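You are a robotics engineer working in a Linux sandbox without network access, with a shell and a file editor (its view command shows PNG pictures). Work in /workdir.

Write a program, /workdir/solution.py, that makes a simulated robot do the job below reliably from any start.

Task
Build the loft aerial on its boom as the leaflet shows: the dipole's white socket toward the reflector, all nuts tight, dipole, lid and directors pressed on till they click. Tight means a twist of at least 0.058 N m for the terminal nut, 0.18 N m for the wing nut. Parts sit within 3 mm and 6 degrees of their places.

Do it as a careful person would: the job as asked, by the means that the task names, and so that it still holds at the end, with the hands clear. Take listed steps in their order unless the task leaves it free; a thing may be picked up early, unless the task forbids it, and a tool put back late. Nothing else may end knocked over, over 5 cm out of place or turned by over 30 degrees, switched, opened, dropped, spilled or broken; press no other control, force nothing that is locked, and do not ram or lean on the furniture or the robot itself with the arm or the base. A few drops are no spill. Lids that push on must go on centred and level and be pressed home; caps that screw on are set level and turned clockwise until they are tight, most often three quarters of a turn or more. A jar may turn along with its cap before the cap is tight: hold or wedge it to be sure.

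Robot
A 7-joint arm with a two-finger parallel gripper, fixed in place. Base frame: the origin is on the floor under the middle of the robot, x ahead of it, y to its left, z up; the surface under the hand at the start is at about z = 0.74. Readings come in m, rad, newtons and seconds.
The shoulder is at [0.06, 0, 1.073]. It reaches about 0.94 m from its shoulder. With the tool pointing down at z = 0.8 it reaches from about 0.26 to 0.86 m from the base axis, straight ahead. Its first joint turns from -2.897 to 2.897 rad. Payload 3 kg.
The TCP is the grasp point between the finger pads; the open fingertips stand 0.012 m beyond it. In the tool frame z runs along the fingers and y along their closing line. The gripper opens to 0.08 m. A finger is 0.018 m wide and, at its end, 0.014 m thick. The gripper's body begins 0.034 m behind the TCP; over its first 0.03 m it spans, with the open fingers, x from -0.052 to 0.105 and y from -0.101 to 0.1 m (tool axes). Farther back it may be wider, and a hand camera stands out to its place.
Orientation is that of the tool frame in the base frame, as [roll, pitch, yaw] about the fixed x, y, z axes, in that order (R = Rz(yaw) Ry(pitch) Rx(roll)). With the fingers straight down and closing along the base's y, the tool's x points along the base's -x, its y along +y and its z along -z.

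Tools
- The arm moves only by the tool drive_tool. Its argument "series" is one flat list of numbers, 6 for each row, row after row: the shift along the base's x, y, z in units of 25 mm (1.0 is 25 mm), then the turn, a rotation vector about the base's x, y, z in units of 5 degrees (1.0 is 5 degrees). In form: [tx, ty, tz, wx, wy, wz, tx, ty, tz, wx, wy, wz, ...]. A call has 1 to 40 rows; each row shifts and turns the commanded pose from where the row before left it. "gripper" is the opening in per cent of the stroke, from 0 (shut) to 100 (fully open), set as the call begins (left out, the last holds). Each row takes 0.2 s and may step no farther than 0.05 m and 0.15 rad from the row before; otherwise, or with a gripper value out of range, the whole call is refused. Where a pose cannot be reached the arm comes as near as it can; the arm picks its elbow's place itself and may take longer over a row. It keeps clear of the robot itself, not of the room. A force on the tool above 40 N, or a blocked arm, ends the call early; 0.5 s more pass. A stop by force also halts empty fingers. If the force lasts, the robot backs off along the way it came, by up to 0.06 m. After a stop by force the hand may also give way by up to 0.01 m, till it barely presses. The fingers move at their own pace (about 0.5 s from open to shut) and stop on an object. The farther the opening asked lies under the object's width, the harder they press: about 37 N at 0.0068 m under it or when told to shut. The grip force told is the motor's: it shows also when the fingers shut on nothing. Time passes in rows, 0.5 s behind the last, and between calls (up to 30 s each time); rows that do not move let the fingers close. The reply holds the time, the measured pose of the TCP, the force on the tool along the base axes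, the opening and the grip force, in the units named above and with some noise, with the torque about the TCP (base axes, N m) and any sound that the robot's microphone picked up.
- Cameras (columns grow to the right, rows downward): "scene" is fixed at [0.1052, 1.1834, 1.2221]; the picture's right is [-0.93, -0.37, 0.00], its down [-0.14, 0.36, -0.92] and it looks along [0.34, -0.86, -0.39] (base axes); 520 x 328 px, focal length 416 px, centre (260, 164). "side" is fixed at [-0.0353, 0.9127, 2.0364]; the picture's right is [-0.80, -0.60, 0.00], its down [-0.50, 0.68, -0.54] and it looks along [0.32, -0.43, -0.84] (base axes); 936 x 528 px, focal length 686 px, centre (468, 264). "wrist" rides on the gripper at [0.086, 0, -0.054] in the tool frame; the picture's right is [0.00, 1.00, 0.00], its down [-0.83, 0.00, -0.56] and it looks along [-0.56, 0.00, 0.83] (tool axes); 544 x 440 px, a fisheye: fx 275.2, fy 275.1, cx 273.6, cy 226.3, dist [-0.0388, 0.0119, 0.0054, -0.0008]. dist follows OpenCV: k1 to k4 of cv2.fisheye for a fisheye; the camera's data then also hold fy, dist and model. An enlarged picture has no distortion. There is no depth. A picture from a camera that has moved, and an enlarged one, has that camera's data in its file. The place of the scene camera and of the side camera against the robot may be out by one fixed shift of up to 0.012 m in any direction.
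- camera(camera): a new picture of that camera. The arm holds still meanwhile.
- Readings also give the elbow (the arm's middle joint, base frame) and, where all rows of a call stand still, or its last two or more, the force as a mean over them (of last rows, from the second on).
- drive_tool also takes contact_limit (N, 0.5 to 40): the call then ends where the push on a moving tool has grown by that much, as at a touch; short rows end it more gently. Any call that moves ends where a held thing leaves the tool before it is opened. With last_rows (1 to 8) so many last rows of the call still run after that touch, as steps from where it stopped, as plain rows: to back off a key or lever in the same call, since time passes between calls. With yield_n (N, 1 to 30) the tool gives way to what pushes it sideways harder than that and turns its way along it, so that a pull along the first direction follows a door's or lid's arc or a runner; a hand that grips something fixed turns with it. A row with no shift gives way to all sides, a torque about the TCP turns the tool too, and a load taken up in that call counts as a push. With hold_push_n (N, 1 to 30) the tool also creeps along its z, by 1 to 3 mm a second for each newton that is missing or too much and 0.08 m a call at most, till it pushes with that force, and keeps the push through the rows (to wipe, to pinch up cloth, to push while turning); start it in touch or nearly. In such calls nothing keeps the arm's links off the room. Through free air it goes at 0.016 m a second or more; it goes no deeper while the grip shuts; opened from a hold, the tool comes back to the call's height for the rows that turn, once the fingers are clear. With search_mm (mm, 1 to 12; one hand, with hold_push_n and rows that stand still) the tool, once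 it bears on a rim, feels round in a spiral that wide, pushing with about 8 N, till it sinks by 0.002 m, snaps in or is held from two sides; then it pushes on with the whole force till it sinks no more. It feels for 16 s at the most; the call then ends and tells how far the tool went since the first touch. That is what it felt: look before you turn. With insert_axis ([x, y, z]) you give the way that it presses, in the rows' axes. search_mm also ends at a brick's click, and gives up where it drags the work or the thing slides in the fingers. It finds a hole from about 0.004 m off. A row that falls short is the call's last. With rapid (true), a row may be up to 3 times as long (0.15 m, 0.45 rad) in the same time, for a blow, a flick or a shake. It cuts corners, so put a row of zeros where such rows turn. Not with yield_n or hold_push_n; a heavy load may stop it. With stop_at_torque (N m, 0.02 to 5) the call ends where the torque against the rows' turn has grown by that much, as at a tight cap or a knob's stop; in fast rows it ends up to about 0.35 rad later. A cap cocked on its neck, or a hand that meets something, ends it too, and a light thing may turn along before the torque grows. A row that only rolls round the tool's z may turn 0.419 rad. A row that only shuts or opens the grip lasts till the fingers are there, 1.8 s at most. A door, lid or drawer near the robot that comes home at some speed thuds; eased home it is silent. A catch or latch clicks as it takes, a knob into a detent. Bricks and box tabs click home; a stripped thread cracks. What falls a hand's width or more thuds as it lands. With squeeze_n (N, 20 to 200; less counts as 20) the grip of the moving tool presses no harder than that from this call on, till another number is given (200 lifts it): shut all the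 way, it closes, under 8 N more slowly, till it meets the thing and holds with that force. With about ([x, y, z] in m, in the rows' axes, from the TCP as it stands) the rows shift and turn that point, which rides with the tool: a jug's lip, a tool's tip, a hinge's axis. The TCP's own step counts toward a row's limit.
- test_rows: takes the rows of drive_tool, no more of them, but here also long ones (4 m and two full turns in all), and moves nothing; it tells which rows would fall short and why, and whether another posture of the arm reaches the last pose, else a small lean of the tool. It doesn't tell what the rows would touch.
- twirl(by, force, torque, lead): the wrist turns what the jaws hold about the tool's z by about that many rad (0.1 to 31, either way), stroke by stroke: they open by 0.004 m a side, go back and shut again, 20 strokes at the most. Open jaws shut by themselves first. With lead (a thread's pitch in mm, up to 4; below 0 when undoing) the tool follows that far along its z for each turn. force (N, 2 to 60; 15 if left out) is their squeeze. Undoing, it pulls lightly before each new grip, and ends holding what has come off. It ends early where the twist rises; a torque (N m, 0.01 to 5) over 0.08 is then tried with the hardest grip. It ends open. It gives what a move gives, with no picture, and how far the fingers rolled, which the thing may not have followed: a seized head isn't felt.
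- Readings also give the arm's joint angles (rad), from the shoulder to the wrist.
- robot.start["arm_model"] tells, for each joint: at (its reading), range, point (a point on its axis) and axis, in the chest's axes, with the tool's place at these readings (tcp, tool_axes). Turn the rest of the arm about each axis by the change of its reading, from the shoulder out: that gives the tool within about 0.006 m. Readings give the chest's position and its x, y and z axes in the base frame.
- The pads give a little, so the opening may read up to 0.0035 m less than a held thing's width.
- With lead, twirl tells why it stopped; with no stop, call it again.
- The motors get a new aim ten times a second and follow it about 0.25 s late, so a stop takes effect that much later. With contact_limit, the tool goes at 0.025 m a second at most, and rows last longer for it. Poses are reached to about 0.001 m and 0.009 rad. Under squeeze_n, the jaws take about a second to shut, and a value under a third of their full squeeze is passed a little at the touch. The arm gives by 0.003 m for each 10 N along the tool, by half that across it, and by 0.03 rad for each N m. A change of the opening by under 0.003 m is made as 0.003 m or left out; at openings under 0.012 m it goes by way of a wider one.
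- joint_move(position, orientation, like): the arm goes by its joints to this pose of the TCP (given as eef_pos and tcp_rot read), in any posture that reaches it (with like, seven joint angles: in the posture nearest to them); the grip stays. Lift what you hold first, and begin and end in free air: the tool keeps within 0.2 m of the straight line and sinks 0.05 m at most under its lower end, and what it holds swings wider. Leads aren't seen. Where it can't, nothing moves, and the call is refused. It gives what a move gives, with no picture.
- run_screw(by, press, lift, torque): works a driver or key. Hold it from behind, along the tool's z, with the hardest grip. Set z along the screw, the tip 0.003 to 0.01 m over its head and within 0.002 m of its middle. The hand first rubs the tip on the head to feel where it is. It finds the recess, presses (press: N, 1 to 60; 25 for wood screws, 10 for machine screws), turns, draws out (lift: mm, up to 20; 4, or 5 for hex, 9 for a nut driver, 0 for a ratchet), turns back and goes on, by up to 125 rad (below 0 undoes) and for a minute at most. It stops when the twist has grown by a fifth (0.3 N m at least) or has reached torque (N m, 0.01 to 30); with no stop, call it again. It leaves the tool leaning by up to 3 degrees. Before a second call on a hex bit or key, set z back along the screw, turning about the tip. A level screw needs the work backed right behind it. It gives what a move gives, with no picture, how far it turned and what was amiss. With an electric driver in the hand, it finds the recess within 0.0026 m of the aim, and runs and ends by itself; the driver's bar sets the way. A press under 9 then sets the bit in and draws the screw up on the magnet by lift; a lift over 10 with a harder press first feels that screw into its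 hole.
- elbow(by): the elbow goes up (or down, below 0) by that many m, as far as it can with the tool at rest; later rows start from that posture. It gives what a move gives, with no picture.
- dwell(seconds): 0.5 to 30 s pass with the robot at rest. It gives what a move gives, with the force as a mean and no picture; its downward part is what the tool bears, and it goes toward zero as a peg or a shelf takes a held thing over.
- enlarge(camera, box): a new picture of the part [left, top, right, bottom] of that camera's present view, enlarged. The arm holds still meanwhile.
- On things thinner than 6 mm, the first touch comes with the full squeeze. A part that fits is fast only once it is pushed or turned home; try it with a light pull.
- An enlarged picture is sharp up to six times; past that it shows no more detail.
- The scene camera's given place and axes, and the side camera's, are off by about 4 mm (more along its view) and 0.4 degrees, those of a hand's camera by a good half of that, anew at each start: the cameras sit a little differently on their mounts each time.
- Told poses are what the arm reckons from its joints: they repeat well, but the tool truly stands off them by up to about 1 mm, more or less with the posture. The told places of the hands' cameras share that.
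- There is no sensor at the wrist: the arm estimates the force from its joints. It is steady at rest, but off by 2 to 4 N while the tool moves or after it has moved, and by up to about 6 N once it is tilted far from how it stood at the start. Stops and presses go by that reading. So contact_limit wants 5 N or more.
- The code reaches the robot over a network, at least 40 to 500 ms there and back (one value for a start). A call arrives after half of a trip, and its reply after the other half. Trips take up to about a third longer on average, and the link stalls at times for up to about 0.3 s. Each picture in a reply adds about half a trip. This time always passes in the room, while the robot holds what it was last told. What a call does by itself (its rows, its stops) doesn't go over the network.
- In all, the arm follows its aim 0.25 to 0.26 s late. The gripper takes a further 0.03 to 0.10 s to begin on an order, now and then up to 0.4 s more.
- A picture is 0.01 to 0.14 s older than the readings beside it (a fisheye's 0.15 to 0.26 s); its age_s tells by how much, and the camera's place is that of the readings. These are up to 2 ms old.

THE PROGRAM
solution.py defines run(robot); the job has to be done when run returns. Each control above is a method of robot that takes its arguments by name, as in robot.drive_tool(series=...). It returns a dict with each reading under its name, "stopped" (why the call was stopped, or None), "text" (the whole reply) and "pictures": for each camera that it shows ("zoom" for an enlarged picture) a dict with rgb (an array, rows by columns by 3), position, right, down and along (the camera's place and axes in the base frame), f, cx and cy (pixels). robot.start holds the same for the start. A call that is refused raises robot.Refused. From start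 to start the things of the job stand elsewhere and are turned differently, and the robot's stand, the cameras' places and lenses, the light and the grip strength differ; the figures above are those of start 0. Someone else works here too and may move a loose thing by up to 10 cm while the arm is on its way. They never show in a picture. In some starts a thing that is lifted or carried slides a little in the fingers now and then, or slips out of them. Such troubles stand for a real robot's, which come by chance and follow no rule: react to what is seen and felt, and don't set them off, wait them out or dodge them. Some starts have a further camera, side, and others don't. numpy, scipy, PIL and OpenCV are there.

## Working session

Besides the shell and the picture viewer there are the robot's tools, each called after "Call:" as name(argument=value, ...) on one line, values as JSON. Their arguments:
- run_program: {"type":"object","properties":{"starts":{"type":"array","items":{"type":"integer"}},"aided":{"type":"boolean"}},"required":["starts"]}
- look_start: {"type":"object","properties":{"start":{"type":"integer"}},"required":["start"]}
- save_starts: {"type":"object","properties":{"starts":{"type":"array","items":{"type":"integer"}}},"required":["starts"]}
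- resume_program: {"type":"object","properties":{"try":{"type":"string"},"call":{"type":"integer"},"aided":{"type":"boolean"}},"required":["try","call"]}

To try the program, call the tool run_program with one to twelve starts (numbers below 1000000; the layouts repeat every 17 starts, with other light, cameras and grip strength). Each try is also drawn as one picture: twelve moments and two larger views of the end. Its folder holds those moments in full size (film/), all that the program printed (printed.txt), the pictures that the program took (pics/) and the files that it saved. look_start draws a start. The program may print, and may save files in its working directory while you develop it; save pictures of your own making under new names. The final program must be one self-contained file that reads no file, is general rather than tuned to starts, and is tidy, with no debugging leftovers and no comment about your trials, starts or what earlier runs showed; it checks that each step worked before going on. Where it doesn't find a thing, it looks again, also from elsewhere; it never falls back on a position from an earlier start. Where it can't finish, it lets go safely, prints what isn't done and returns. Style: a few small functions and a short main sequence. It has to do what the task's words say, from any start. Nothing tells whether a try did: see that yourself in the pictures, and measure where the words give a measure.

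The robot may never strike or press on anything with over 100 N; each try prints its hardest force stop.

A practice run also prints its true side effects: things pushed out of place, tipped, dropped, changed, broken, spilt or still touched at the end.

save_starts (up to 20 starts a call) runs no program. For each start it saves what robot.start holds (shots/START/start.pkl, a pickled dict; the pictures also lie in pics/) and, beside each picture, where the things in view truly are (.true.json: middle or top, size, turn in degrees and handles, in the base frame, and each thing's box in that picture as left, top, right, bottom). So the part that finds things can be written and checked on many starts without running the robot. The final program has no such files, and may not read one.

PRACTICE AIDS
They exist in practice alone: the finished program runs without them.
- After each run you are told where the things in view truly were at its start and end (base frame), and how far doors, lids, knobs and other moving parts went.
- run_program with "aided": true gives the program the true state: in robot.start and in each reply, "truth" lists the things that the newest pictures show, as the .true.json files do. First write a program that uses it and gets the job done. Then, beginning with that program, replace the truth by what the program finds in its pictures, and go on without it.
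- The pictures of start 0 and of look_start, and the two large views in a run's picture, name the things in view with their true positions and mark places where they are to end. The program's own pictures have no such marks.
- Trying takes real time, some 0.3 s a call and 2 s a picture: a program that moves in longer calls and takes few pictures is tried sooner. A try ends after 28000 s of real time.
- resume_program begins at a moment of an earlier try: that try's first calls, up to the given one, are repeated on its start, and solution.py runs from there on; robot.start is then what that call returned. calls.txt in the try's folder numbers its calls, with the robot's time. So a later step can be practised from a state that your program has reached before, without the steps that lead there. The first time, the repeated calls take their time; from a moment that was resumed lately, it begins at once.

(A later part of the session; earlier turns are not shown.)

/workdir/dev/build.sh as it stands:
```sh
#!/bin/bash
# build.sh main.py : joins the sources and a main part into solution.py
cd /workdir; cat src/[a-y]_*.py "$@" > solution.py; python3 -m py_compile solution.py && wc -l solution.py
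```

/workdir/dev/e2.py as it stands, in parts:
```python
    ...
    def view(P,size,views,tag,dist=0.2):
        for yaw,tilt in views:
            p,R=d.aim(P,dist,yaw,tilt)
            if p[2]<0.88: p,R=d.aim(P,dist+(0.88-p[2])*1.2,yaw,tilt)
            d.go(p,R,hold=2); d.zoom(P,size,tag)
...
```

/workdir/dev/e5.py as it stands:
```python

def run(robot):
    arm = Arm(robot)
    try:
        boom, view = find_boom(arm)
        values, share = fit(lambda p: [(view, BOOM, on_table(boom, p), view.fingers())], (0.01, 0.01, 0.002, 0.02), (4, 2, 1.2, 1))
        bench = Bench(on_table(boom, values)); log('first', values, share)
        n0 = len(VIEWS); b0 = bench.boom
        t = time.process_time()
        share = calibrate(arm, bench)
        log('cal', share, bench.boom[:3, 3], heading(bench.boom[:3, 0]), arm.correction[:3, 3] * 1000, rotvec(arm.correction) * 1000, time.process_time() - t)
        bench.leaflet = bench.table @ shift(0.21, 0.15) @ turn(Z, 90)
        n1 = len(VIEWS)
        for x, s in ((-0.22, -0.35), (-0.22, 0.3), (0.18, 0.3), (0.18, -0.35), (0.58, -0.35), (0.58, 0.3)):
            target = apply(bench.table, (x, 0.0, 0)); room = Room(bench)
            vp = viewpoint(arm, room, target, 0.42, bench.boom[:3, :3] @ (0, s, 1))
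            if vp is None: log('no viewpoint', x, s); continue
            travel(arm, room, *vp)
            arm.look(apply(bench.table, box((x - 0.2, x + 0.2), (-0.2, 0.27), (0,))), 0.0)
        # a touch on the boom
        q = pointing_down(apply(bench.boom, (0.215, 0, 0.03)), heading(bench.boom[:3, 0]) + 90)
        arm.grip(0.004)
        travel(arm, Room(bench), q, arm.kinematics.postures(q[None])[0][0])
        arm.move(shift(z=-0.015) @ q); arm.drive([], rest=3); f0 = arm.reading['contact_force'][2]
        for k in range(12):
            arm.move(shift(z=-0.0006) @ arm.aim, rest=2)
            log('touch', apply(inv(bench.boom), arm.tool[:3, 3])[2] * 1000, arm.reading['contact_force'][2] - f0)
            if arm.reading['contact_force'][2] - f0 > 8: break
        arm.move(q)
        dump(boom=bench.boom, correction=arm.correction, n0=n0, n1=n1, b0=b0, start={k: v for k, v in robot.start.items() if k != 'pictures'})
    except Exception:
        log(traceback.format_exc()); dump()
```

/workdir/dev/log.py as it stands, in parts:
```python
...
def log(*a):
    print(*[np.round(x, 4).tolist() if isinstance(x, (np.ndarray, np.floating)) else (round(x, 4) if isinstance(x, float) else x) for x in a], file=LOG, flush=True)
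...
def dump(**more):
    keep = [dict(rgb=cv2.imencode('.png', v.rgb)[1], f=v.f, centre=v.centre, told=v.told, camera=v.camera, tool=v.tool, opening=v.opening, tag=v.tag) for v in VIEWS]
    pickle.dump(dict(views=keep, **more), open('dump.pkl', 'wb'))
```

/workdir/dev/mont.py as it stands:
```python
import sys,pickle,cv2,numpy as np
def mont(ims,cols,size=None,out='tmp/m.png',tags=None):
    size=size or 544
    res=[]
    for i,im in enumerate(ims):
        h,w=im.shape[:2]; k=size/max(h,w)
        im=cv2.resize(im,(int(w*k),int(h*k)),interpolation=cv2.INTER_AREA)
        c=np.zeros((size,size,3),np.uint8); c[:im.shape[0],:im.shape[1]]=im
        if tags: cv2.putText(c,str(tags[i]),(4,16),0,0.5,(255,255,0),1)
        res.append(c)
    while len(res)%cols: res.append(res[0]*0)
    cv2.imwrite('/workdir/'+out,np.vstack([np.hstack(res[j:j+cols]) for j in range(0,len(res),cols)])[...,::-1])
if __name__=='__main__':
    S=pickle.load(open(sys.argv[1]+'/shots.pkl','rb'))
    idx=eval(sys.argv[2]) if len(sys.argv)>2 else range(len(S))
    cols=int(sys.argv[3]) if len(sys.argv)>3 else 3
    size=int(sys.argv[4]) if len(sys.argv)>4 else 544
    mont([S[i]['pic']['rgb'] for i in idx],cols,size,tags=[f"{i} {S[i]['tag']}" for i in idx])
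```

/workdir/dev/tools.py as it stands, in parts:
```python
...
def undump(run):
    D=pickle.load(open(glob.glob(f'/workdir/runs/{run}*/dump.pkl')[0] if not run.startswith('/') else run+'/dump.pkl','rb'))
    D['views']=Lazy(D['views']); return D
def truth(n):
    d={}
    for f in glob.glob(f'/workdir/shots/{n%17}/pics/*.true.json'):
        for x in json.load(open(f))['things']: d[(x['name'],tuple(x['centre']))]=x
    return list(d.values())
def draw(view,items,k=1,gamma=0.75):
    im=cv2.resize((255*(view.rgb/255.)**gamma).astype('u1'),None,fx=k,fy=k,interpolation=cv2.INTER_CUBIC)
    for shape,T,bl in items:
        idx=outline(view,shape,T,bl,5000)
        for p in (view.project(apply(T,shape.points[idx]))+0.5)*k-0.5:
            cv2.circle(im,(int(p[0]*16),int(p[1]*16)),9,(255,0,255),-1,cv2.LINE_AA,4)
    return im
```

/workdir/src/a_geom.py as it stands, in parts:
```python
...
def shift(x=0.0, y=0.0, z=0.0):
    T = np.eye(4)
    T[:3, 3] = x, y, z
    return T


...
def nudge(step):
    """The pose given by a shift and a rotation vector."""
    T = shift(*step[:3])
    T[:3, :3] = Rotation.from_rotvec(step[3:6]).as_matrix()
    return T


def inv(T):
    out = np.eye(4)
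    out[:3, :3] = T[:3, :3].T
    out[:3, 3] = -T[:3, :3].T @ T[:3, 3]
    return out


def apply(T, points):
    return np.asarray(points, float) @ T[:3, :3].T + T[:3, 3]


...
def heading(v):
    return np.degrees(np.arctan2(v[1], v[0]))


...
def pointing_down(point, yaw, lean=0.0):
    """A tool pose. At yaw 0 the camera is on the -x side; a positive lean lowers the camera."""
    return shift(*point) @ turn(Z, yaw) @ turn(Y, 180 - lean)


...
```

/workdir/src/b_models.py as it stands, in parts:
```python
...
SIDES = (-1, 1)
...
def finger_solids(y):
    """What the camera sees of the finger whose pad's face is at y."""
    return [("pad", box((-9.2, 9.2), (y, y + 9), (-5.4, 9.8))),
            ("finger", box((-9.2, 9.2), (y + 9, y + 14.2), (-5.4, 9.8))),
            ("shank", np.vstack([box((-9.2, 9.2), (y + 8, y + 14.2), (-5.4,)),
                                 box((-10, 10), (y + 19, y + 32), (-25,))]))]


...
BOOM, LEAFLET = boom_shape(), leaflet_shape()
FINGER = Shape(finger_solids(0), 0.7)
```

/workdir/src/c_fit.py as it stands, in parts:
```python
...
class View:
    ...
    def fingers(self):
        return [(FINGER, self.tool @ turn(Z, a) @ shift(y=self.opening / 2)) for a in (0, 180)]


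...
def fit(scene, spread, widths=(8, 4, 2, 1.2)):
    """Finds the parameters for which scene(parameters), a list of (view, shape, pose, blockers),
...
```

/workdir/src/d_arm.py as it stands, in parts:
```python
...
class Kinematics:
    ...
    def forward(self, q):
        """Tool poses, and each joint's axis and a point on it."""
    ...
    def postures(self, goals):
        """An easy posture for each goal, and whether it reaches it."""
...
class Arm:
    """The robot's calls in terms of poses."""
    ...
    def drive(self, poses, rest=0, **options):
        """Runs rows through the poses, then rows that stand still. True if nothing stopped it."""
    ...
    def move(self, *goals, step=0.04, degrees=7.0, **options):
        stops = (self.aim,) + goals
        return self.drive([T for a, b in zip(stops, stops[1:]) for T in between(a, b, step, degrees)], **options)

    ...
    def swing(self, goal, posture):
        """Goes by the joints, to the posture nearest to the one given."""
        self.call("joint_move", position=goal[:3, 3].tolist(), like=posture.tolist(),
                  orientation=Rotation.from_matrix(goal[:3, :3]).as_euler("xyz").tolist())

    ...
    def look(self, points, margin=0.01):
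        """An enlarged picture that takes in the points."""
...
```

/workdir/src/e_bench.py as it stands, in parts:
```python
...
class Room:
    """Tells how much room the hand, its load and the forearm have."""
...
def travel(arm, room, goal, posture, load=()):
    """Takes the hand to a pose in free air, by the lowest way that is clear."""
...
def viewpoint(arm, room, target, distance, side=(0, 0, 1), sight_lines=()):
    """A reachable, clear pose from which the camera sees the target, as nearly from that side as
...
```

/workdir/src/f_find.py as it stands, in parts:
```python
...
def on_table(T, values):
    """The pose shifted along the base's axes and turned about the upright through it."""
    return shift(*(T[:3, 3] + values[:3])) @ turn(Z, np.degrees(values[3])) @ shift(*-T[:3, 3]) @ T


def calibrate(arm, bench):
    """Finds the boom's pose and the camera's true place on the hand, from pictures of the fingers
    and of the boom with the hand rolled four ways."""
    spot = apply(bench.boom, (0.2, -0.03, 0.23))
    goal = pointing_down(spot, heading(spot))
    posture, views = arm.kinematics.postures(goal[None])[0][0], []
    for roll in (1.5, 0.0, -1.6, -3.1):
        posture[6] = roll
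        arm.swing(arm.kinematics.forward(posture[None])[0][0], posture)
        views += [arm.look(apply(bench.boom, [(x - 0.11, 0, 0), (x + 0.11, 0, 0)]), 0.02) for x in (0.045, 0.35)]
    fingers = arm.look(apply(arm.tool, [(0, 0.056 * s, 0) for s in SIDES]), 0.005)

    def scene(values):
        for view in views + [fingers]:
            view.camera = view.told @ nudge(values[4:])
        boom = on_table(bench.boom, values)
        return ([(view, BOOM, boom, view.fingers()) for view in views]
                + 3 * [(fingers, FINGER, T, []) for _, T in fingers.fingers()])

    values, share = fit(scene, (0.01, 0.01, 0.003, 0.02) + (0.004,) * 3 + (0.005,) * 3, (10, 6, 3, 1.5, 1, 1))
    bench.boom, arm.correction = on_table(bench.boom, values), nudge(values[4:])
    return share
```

Call:
run_program(starts=[0], aided=true)

```text
start 0: the program ran to its end; ended at 74 s after 52 calls; force stops 0; side effects: none; picture: runs/009_start0/film.png
truly, at the start (base frame, m): matching board middle [0.544, 0.032, 0.747], turned -45.0 degrees; reflector screen middle [0.462, 0.713, 0.785], turned -107.0 degrees; long director middle [0.391, -0.052, 0.75], turned -16.0 degrees; long director middle [0.733, 0.018, 0.75], turned -90.0 degrees; medium director middle [0.249, -0.042, 0.75], turned 173.0 degrees; medium director middle [0.459, -0.124, 0.754], turned 1.0 degrees; short director middle [0.302, -0.142, 0.754], turned -3.0 degrees; short director middle [0.607, -0.085, 0.754], turned -7.0 degrees; short director middle [0.317, 0.117, 0.75], turned 36.0 degrees; folded dipole middle [0.399, 0.481, 0.758], turned -28.0 degrees; terminal nut middle [0.5, 0.134, 0.747], turned 5.0 degrees; terminal nut middle [0.459, 0.262, 0.747], turned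 123.0 degrees; junction lid middle [0.312, 0.272, 0.755], turned -29.0 degrees; wing nut middle [0.534, 0.407, 0.747], turned -113.0 degrees
truly, at the end (base frame, m): matching board middle [0.544, 0.032, 0.747], turned -45.0 degrees; reflector screen middle [0.462, 0.713, 0.785], turned -107.0 degrees; long director middle [0.391, -0.052, 0.75], turned -16.0 degrees; long director middle [0.733, 0.018, 0.75], turned -90.0 degrees; medium director middle [0.249, -0.042, 0.75], turned 173.0 degrees; medium director middle [0.459, -0.124, 0.754], turned 1.0 degrees; short director middle [0.302, -0.142, 0.754], turned -3.0 degrees; short director middle [0.607, -0.085, 0.754], turned -7.0 degrees; short director middle [0.317, 0.117, 0.75], turned 36.0 degrees; folded dipole middle [0.399, 0.481, 0.758], turned -28.0 degrees; terminal nut middle [0.5, 0.134, 0.747], turned 5.0 degrees; terminal nut middle [0.459, 0.262, 0.747], turned 123.0 degrees; junction lid middle [0.312, 0.272, 0.755], turned -29.0 degrees; wing nut middle [0.534, 0.407, 0.747], turned -113.0 degrees; aerial leaflet middle [0.687, 0.34, 0.873], turned -95.0 degrees
```

```bash
cd /workdir && cut -c1-220 runs/009_start0/log.txt | grep -v "drive_tool {'series': 3}" ; cat > dev/v1.py <<'E'
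exec(open('/workdir/dev/tools.py').read())
D=undump(sys.argv[1]); V=D['views']
ims=[]
for i in range(D['n0'],len(V)):
    v=V[i]
    ims.append(draw(v,[(BOOM,D['boom'],v.fingers())]+[(s,T,[]) for s,T in v.fingers()]))
mont(ims,5,390,tags=[f"{v.f:.0f}" for v in V[D['n0']:]])
E
python3 dev/v1.py 009_start0
```

```text
   > 2.7 joint_move {} p [0.5306, 0.28, 1.2199] F [-1.0, -1.3, 0.5] Tz -0.12 w 0.08 0.1  
first [0.0026, 0.002, 0.0008, -0.0014] 0.9222
   > 8.0 joint_move {} p [0.3906, 0.2701, 1.0509] F [-1.9, -0.6, 2.0] Tz -0.06 w 0.08 0.1  
   > 11.3 joint_move {} p [0.3907, 0.2703, 1.051] F [-1.1, 0.2, -0.4] Tz -0.16 w 0.08 0.1  
   > 14.8 joint_move {} p [0.3907, 0.2704, 1.0512] F [-1.7, -1.6, -0.4] Tz 0.01 w 0.08 0.1  
   > 18.1 joint_move {} p [0.3911, 0.27, 1.0512] F [-1.8, -1.0, 0.1] Tz -0.07 w 0.08 0.0  
cal 0.8161 [0.4204, 0.4651, 0.8198] -90.3049 [-0.9852, -1.9708, 1.6914] [3.599, -4.167, 2.4313] 0.4488
   > 23.3 drive_tool {'series': 17} p [0.2645, 0.6826, 1.0303] F [0.6, -1.2, 1.2] Tz 0.03 w 0.08 0.2  
   > 24.7 joint_move {} p [0.2638, 0.6826, 1.031] F [-1.5, -2.4, 0.7] Tz 0.07 w 0.08 0.0  
   > 25.5 drive_tool {'series': 1} p [0.2649, 0.683, 1.0308] F [0.4, -1.8, 0.8] Tz 0.06 w 0.08 0.0  
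   > 27.9 drive_tool {'series': 7} p [0.4602, 0.6831, 1.0679] F [-0.4, -1.2, 0.6] Tz 0.03 w 0.08 0.1  
   > 28.8 drive_tool {'series': 1} p [0.4599, 0.6826, 1.0684] F [0.3, -1.8, 0.2] Tz -0.02 w 0.08 0.1  
   > 33.4 drive_tool {'series': 18} p [0.4574, 0.2835, 1.0684] F [-0.5, -1.5, 0.2] Tz -0.09 w 0.08 0.0  
   > 34.2 drive_tool {'series': 1} p [0.4574, 0.2835, 1.0685] F [-0.7, -1.4, 0.3] Tz -0.08 w 0.08 0.0  
   > 37.0 drive_tool {'series': 9} p [0.3205, 0.3189, 1.0532] F [0.3, -1.4, 1.3] Tz 0.11 w 0.08 0.0  
   > 38.5 joint_move {} p [0.3207, 0.3185, 1.0537] F [0.2, -1.0, 2.1] Tz -0.07 w 0.08 0.2  
   > 39.4 drive_tool {'series': 1} p [0.3206, 0.3185, 1.0535] F [0.8, -1.5, 1.5] Tz 0.05 w 0.08 0.0  
   > 45.6 drive_tool {'series': 26} p [0.3806, -0.1257, 1.0693] F [-1.4, 0.2, 0.8] Tz -0.21 w 0.08 0.0  
   > 47.4 joint_move {} p [0.3809, -0.1256, 1.0685] F [-2.1, -0.3, 0.1] Tz -0.07 w 0.08 0.0  
   > 48.3 drive_tool {'series': 1} p [0.3809, -0.1257, 1.0685] F [-1.6, -0.5, 1.4] Tz -0.09 w 0.08 0.0  
   > 50.6 drive_tool {'series': 7} p [0.522, -0.1123, 1.0535] F [-2.4, 0.0, 0.0] Tz -0.17 w 0.08 0.0  
   > 51.5 drive_tool {'series': 1} p [0.5216, -0.1124, 1.0532] F [-2.8, 0.1, -0.9] Tz -0.15 w 0.08 0.1  
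   > 53.6 drive_tool {'series': 4, 'gripper': 5.0} p [0.5216, -0.1124, 1.0533] F [-2.6, -0.1, -1.0] Tz -0.17 w 0.0035 0.1  
   > 57.5 drive_tool {'series': 16} p [0.4191, 0.2498, 0.8495] F [-0.7, 0.3, 0.7] Tz -0.18 w 0.0035 0.0  
   > 59.0 joint_move {} p [0.4192, 0.2502, 0.8495] F [-2.9, -0.9, -0.5] Tz -0.06 w 0.0035 0.1  
   > 59.9 drive_tool {'series': 1} p [0.4192, 0.2503, 0.8495] F [-2.9, -0.9, -0.4] Tz -0.06 w 0.0035 0.0  
   > 60.7 drive_tool {'series': 1} p [0.4193, 0.2505, 0.8354] F [-0.9, 0.0, 0.4] Tz -0.07 w 0.0035 0.1  
touch 14.5422 0.6
touch 14.5422 0.7
touch 13.6422 0.5
touch 12.5422 0.6
touch 12.5422 0.6
touch 12.5422 3.2
touch 12.5422 3.4
touch 12.5422 6.1
touch 12.5422 8.5
   > 74.3 drive_tool {'series': 1} p [0.4193, 0.2496, 0.8478] F [-2.2, -0.3, 0.5] Tz -0.17 w 0.0035 0.0  
```

View /workdir/tmp/m.png

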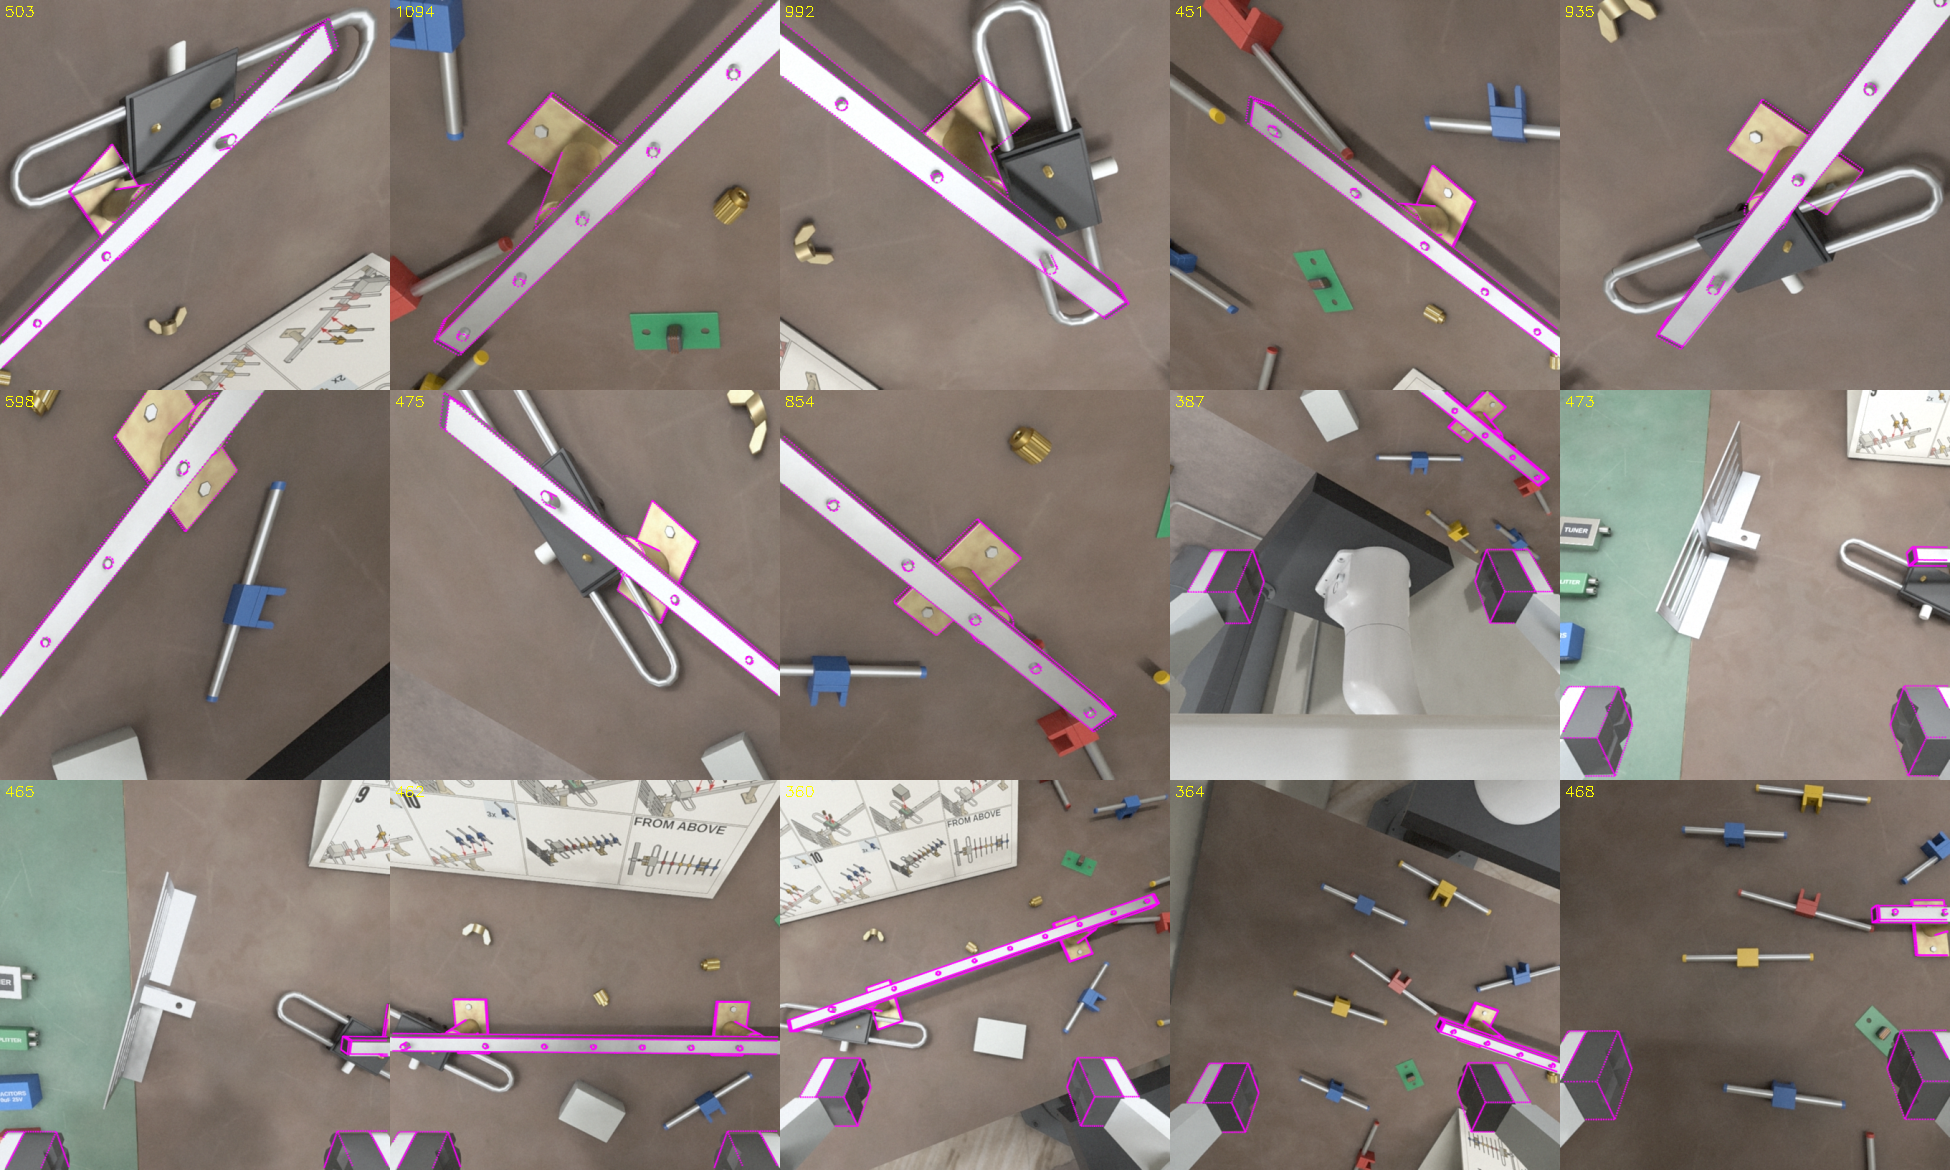

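```bash
cd /workdir && cat > dev/cal5.py <<'E'
exec(open('/workdir/dev/tools.py').read())
D=undump(sys.argv[1]); V=D['views']; n0=D['n0']
views=V[n0:n0+8]+V[n0+11:n0+15]; fingers=V[n0+8]; B=D['boom']; C=D['correction']
def scene(p):
    for v in views+[fingers]: v.camera=v.told@C@nudge(p[4:10])
    boom=on_table(B,p)
    return [(v,BOOM,boom,v.fingers()) for v in views]+3*[(fingers,FINGER,fingers.tool@nudge(p[10:16])@inv(fingers.tool)@T,[]) for _,T in fingers.fingers()]
for fs in ([1e-6]*6,[1e-6]*5+[.01],[.003]*3+[.0001,.0001,.01],[.003]*3+[.01,.0001,.01]):
    p,s=fit(scene,(0.01,0.01,0.003,0.02)+(0.004,)*3+(0.005,)*3+tuple(fs),(3,1.5,1,1,1))
    print(s,p[:4]*1000,p[4:10]*1000,p[10:]*1000)
p,s=fit(lambda p:scene(np.r_[p,np.zeros(6)]),(0.01,0.01,0.003,0.02)+(0.004,)*3+(0.005,)*3,(3,1.5,1,1,1))
im=draw(fingers,[(s,T,[]) for s,T in fingers.fingers()],k=4)
cv2.imwrite('tmp/m.png',np.hstack([im[820:1400,:600],im[820:1400,-600:]])[...,::-1])
E
python3 dev/cal5.py 009_start0
```

```text
0.8323464100666174 [-0.9696  0.1434 -0.102   5.0216] [-0.5473 -0.0791  0.0745 -0.0983  3.0864 -4.0484] [ 0.  0.  0.  0.  0. -0.]
0.8310919185687847 [-0.9897  0.153  -0.0131  5.0984] [-0.411   0.0112  0.0182  0.0379  2.742  -4.2839] [ 0.      0.      0.     -0.      0.     -6.0634]
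0.8295930949445129 [-0.9418  0.1561 -0.0974  4.8633] [-0.0932 -0.1277  0.0552 -0.2425  1.833  -4.4387] [ 0.0733  0.2834  0.0632  0.0025  0.0019 -4.3727]
0.8299420397089653 [-0.9409  0.156  -0.0931  4.8572] [-0.0726 -0.1169  0.0531 -0.2168  1.7762 -4.4602] [ 0.0751  0.3851  0.0644  3.6115  0.0014 -0.8623]
```

View /workdir/tmp/m.png

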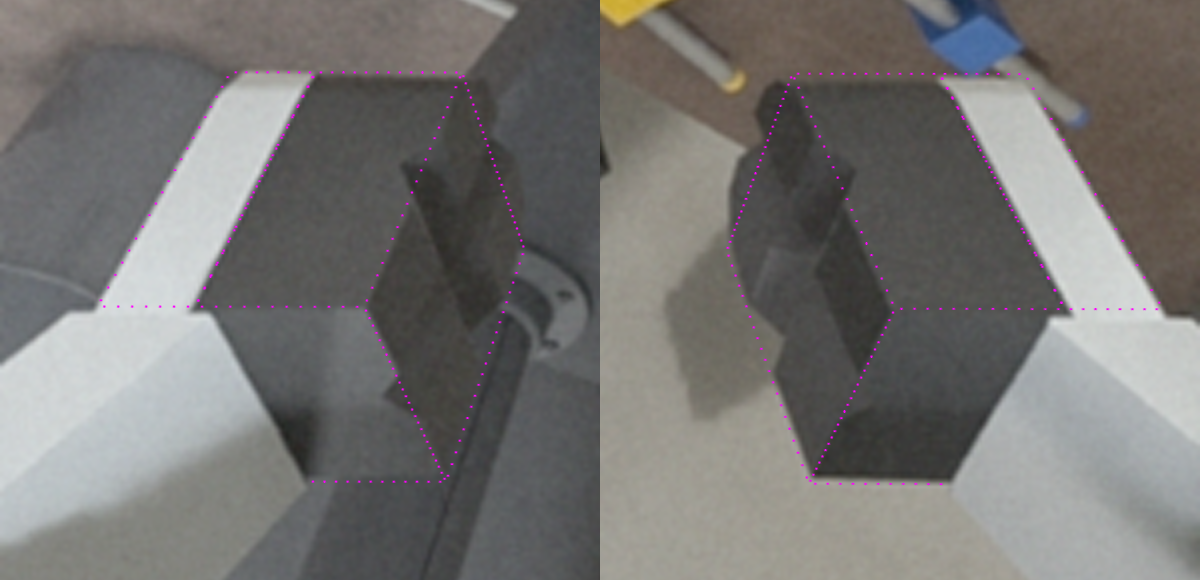

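```bash
cd /workdir && python3 - <<'E'
s=open('src/f_find.py').read()
i=s.index('    spot = apply(bench.boom, (0.2, -0.03'); j=s.index('    def scene(values):')
s=s[:i]+'''    views = []
    for x, rolls in ((0.05, (1.2, -0.9, -3.0)), (0.35, (-3.0, -0.9, 1.2))):
        spot = apply(bench.boom, (x, -0.02, 0.22))
        posture = arm.kinematics.postures(pointing_down(spot, heading(spot))[None])[0][0]
        for posture[6] in rolls:
            arm.swing(arm.kinematics.forward(posture[None])[0][0], posture)
            views.append(arm.look(apply(bench.boom, [(x - 0.11, 0, 0), (x + 0.11, 0, 0)]), 0.02))
    fingers = [arm.look(apply(arm.tool, (0, 0.047 * s, 0)), 0.02) for s in SIDES]

'''+s[j:]
s=s.replace('views + [fingers]','views + fingers').replace('3 * [(fingers, FINGER, T, []) for _, T in fingers.fingers()])','[(view, FINGER, T, []) for view in fingers for _, T in view.fingers()])').replace('rolled four ways','rolled three ways')
open('src/f_find.py','w').write(s)
s=open('src/b_models.py').read()
s=s.replace('9.2, 9.2','8.9, 8.9').replace('(-5.4, 9.8)','(-5.8, 10.4)').replace('(-5.4,)','(-5.8,)')
open('src/b_models.py','w').write(s)
s=open('dev/log.py').read()
s+='''
TRUTH = {}
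def watch(robot):
    e = robot.enlarge
    class R:
        def __getattr__(s, k): return getattr(robot, k)
        def enlarge(s, **k):
            r = e(**k); R.last = r.get('truth') or []
            for x in R.last: TRUTH[(x['name'], tuple(x['centre']))] = x
            return r
    return R()
'''
open('dev/log.py','w').write(s)
s=open('dev/e5.py').read()
s=s.replace('Arm(robot)','Arm(watch(robot))')
s=s.replace('''        # a touch on the boom
''','''        rng = np.random.default_rng(int(abs(robot.start['eef_pos'][0]) * 1e4))
        for x in sorted(TRUTH.values(), key=lambda x: -apply(inv(bench.boom), x['centre'])[0]):
            if x['name'].split()[-1] not in ('dipole', 'lid', 'director', 'board', 'screen', 'nut'): continue
            target = np.array(x['centre']); room = Room(bench); big = max(x['size']) > 0.2
            vp = viewpoint(arm, room, target, 0.28 if big else 0.2, (0, 0, 1), [(BOOM, bench.boom)])
            if vp is None: log('no viewpoint', x); continue
            travel(arm, room, *vp)
            v = arm.look(target, 0.14 if big else 0.085); v.tag = x
        # a touch on the boom
''').replace("arm.move(shift(z=-0.015) @ q); arm.drive([], rest=3)","arm.move(shift(z=-0.0155) @ q); arm.drive([], rest=3)").replace("shift(z=-0.0006)","shift(z=-0.001)").replace("log('touch',","TOUCH.append((apply(inv(bench.boom), arm.tool[:3, 3])[2] * 1000, arm.reading['contact_force'][2] - f0)); log('touch',").replace("def run(robot):","TOUCH = []\ndef run(robot):").replace("dump(boom=","dump(touch=TOUCH, truth=list(TRUTH.values()), boom=")
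open('dev/e5.py','w').write(s)
E
dev/build.sh dev/log.py dev/e5.py
```

```text
763 solution.py
```

Call:
run_program(starts=[205,206], aided=true)

```text
start 205: the program ran to its end; ended at 135 s after 91 calls; force stops 0; side effects: none; picture: runs/010_start205/film.png
truly, at the start (base frame, m): matching board middle [0.354, 0.511, 0.747], turned -43.0 degrees; reflector screen middle [0.107, 0.833, 0.785], turned 136.0 degrees; long director middle [0.54, 0.386, 0.75], turned 156.0 degrees; long director middle [0.695, 0.308, 0.754], turned 51.0 degrees; medium director middle [0.559, 0.245, 0.75], turned -46.0 degrees; medium director middle [0.702, 0.45, 0.75], turned -142.0 degrees; short director middle [0.468, 0.114, 0.754], turned 60.0 degrees; short director middle [0.63, 0.173, 0.75], turned 62.0 degrees; short director middle [0.295, 0.388, 0.75], turned -90.0 degrees; folded dipole middle [0.166, 0.715, 0.758], turned 126.0 degrees; terminal nut middle [0.378, 0.212, 0.747], turned -96.0 degrees; terminal nut middle [0.289, 0.267, 0.747], turned 10.0 degrees; junction lid middle [0.289, 0.61, 0.755], turned -176.0 degrees; wing nut middle [0.101, 0.451, 0.747], turned 52.0 degrees
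truly, at the end (base frame, m): matching board middle [0.354, 0.511, 0.747], turned -43.0 degrees; reflector screen middle [0.107, 0.833, 0.785], turned 136.0 degrees; long director middle [0.54, 0.386, 0.75], turned 156.0 degrees; long director middle [0.695, 0.308, 0.754], turned 51.0 degrees; medium director middle [0.559, 0.245, 0.75], turned -46.0 degrees; medium director middle [0.702, 0.45, 0.75], turned -142.0 degrees; short director middle [0.468, 0.114, 0.754], turned 60.0 degrees; short director middle [0.63, 0.173, 0.75], turned 62.0 degrees; short director middle [0.295, 0.388, 0.75], turned -90.0 degrees; folded dipole middle [0.166, 0.715, 0.758], turned 126.0 degrees; terminal nut middle [0.378, 0.212, 0.747], turned -96.0 degrees; terminal nut middle [0.289, 0.267, 0.747], turned 10.0 degrees; junction lid middle [0.289, 0.61, 0.755], turned -176.0 degrees; wing nut middle [0.101, 0.451, 0.747], turned 52.0 degrees; aerial leaflet middle [0.523, 0.722, 0.873], turned -45.0 degrees

start 206: the program ran to its end; ended at 148 s after 96 calls; force stops 0; side effects: none; picture: runs/010_start206/film.png
truly, at the start (base frame, m): matching board middle [0.417, 0.592, 0.747], turned -106.0 degrees; reflector screen middle [-0.066, 0.815, 0.785], turned 142.0 degrees; long director middle [0.293, 0.369, 0.75], turned -114.0 degrees; long director middle [0.632, 0.354, 0.75], turned 51.0 degrees; medium director middle [0.477, 0.302, 0.75], turned -40.0 degrees; medium director middle [0.633, 0.241, 0.754], turned 48.0 degrees; short director middle [0.534, 0.179, 0.75], turned -124.0 degrees; short director middle [0.645, 0.289, 0.754], turned 45.0 degrees; short director middle [0.781, 0.498, 0.75], turned 86.0 degrees; folded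 dipole middle [0.149, 0.757, 0.758], turned 138.0 degrees; terminal nut middle [0.403, 0.477, 0.747], turned -133.0 degrees; terminal nut middle [0.455, 0.45, 0.747], turned 93.0 degrees; junction lid middle [0.284, 0.696, 0.755], turned 132.0 degrees; wing nut middle [0.153, 0.411, 0.747], turned 161.0 degrees
truly, at the end (base frame, m): matching board middle [0.417, 0.592, 0.747], turned -106.0 degrees; reflector screen middle [-0.066, 0.815, 0.785], turned 142.0 degrees; long director middle [0.293, 0.369, 0.75], turned -114.0 degrees; long director middle [0.632, 0.354, 0.75], turned 51.0 degrees; medium director middle [0.477, 0.302, 0.75], turned -40.0 degrees; medium director middle [0.633, 0.241, 0.754], turned 48.0 degrees; short director middle [0.534, 0.179, 0.75], turned -124.0 degrees; short director middle [0.645, 0.289, 0.754], turned 45.0 degrees; short director middle [0.781, 0.498, 0.75], turned 86.0 degrees; folded dipole middle [0.149, 0.757, 0.758], turned 138.0 degrees; terminal nut middle [0.403, 0.477, 0.747], turned -133.0 degrees; terminal nut middle [0.455, 0.45, 0.747], turned 93.0 degrees; junction lid middle [0.284, 0.696, 0.755], turned 132.0 degrees; wing nut middle [0.153, 0.411, 0.747], turned 161.0 degrees; aerial leaflet middle [0.539, 0.72, 0.873], turned -34.0 degrees
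```

```bash
cd /workdir && grep -hv "   >\|^touch" runs/010_*/log.txt | cut -c1-200; python3 - <<'E'
exec(open('/workdir/dev/tools.py').read())
for n in (205,206):
    D=undump(f'010_start{n}'); print(n,np.round(D['touch'],1).tolist())
    print([(x['centre'],x['yaw']) for x in truth(n) if x['name'] in('matching board','wing nut')])
V=D['views']; n=D['n1']+6
mont([v.rgb for v in V[D['n1']:]],7,280,tags=[f"{v.f:.0f}" for v in V[D['n1']:]])
E
```

```text
first [-0.0042, -0.0003, -0.0001, 0.0036] 0.9153
cal 0.8276 [0.1808, 0.6262, 0.8188] -44.9605 [-1.7339, 1.4319, -1.8515] [-2.6283, -2.7476, 3.352] 0.3263
first [-0.0035, -0.0026, 0.0008, -0.0001] 0.9051
cal 0.7983 [0.181, 0.6262, 0.8189] -44.9083 [-0.7528, -0.4718, 2.171] [3.7678, -0.7393, 2.1701] 0.3325
205 [[13.8, 1.7], [13.8, 4.9], [13.7, 7.0], [13.7, 9.4]]
[([0.354, 0.511, 0.747], -43.0), ([0.101, 0.451, 0.747], 52.0)]
206 [[13.5, 0.9], [13.5, 2.6], [13.5, 4.8], [13.5, 7.1], [13.5, 9.4]]
[([0.417, 0.592, 0.747], -107.0), ([0.153, 0.41, 0.747], 161.0)]
```

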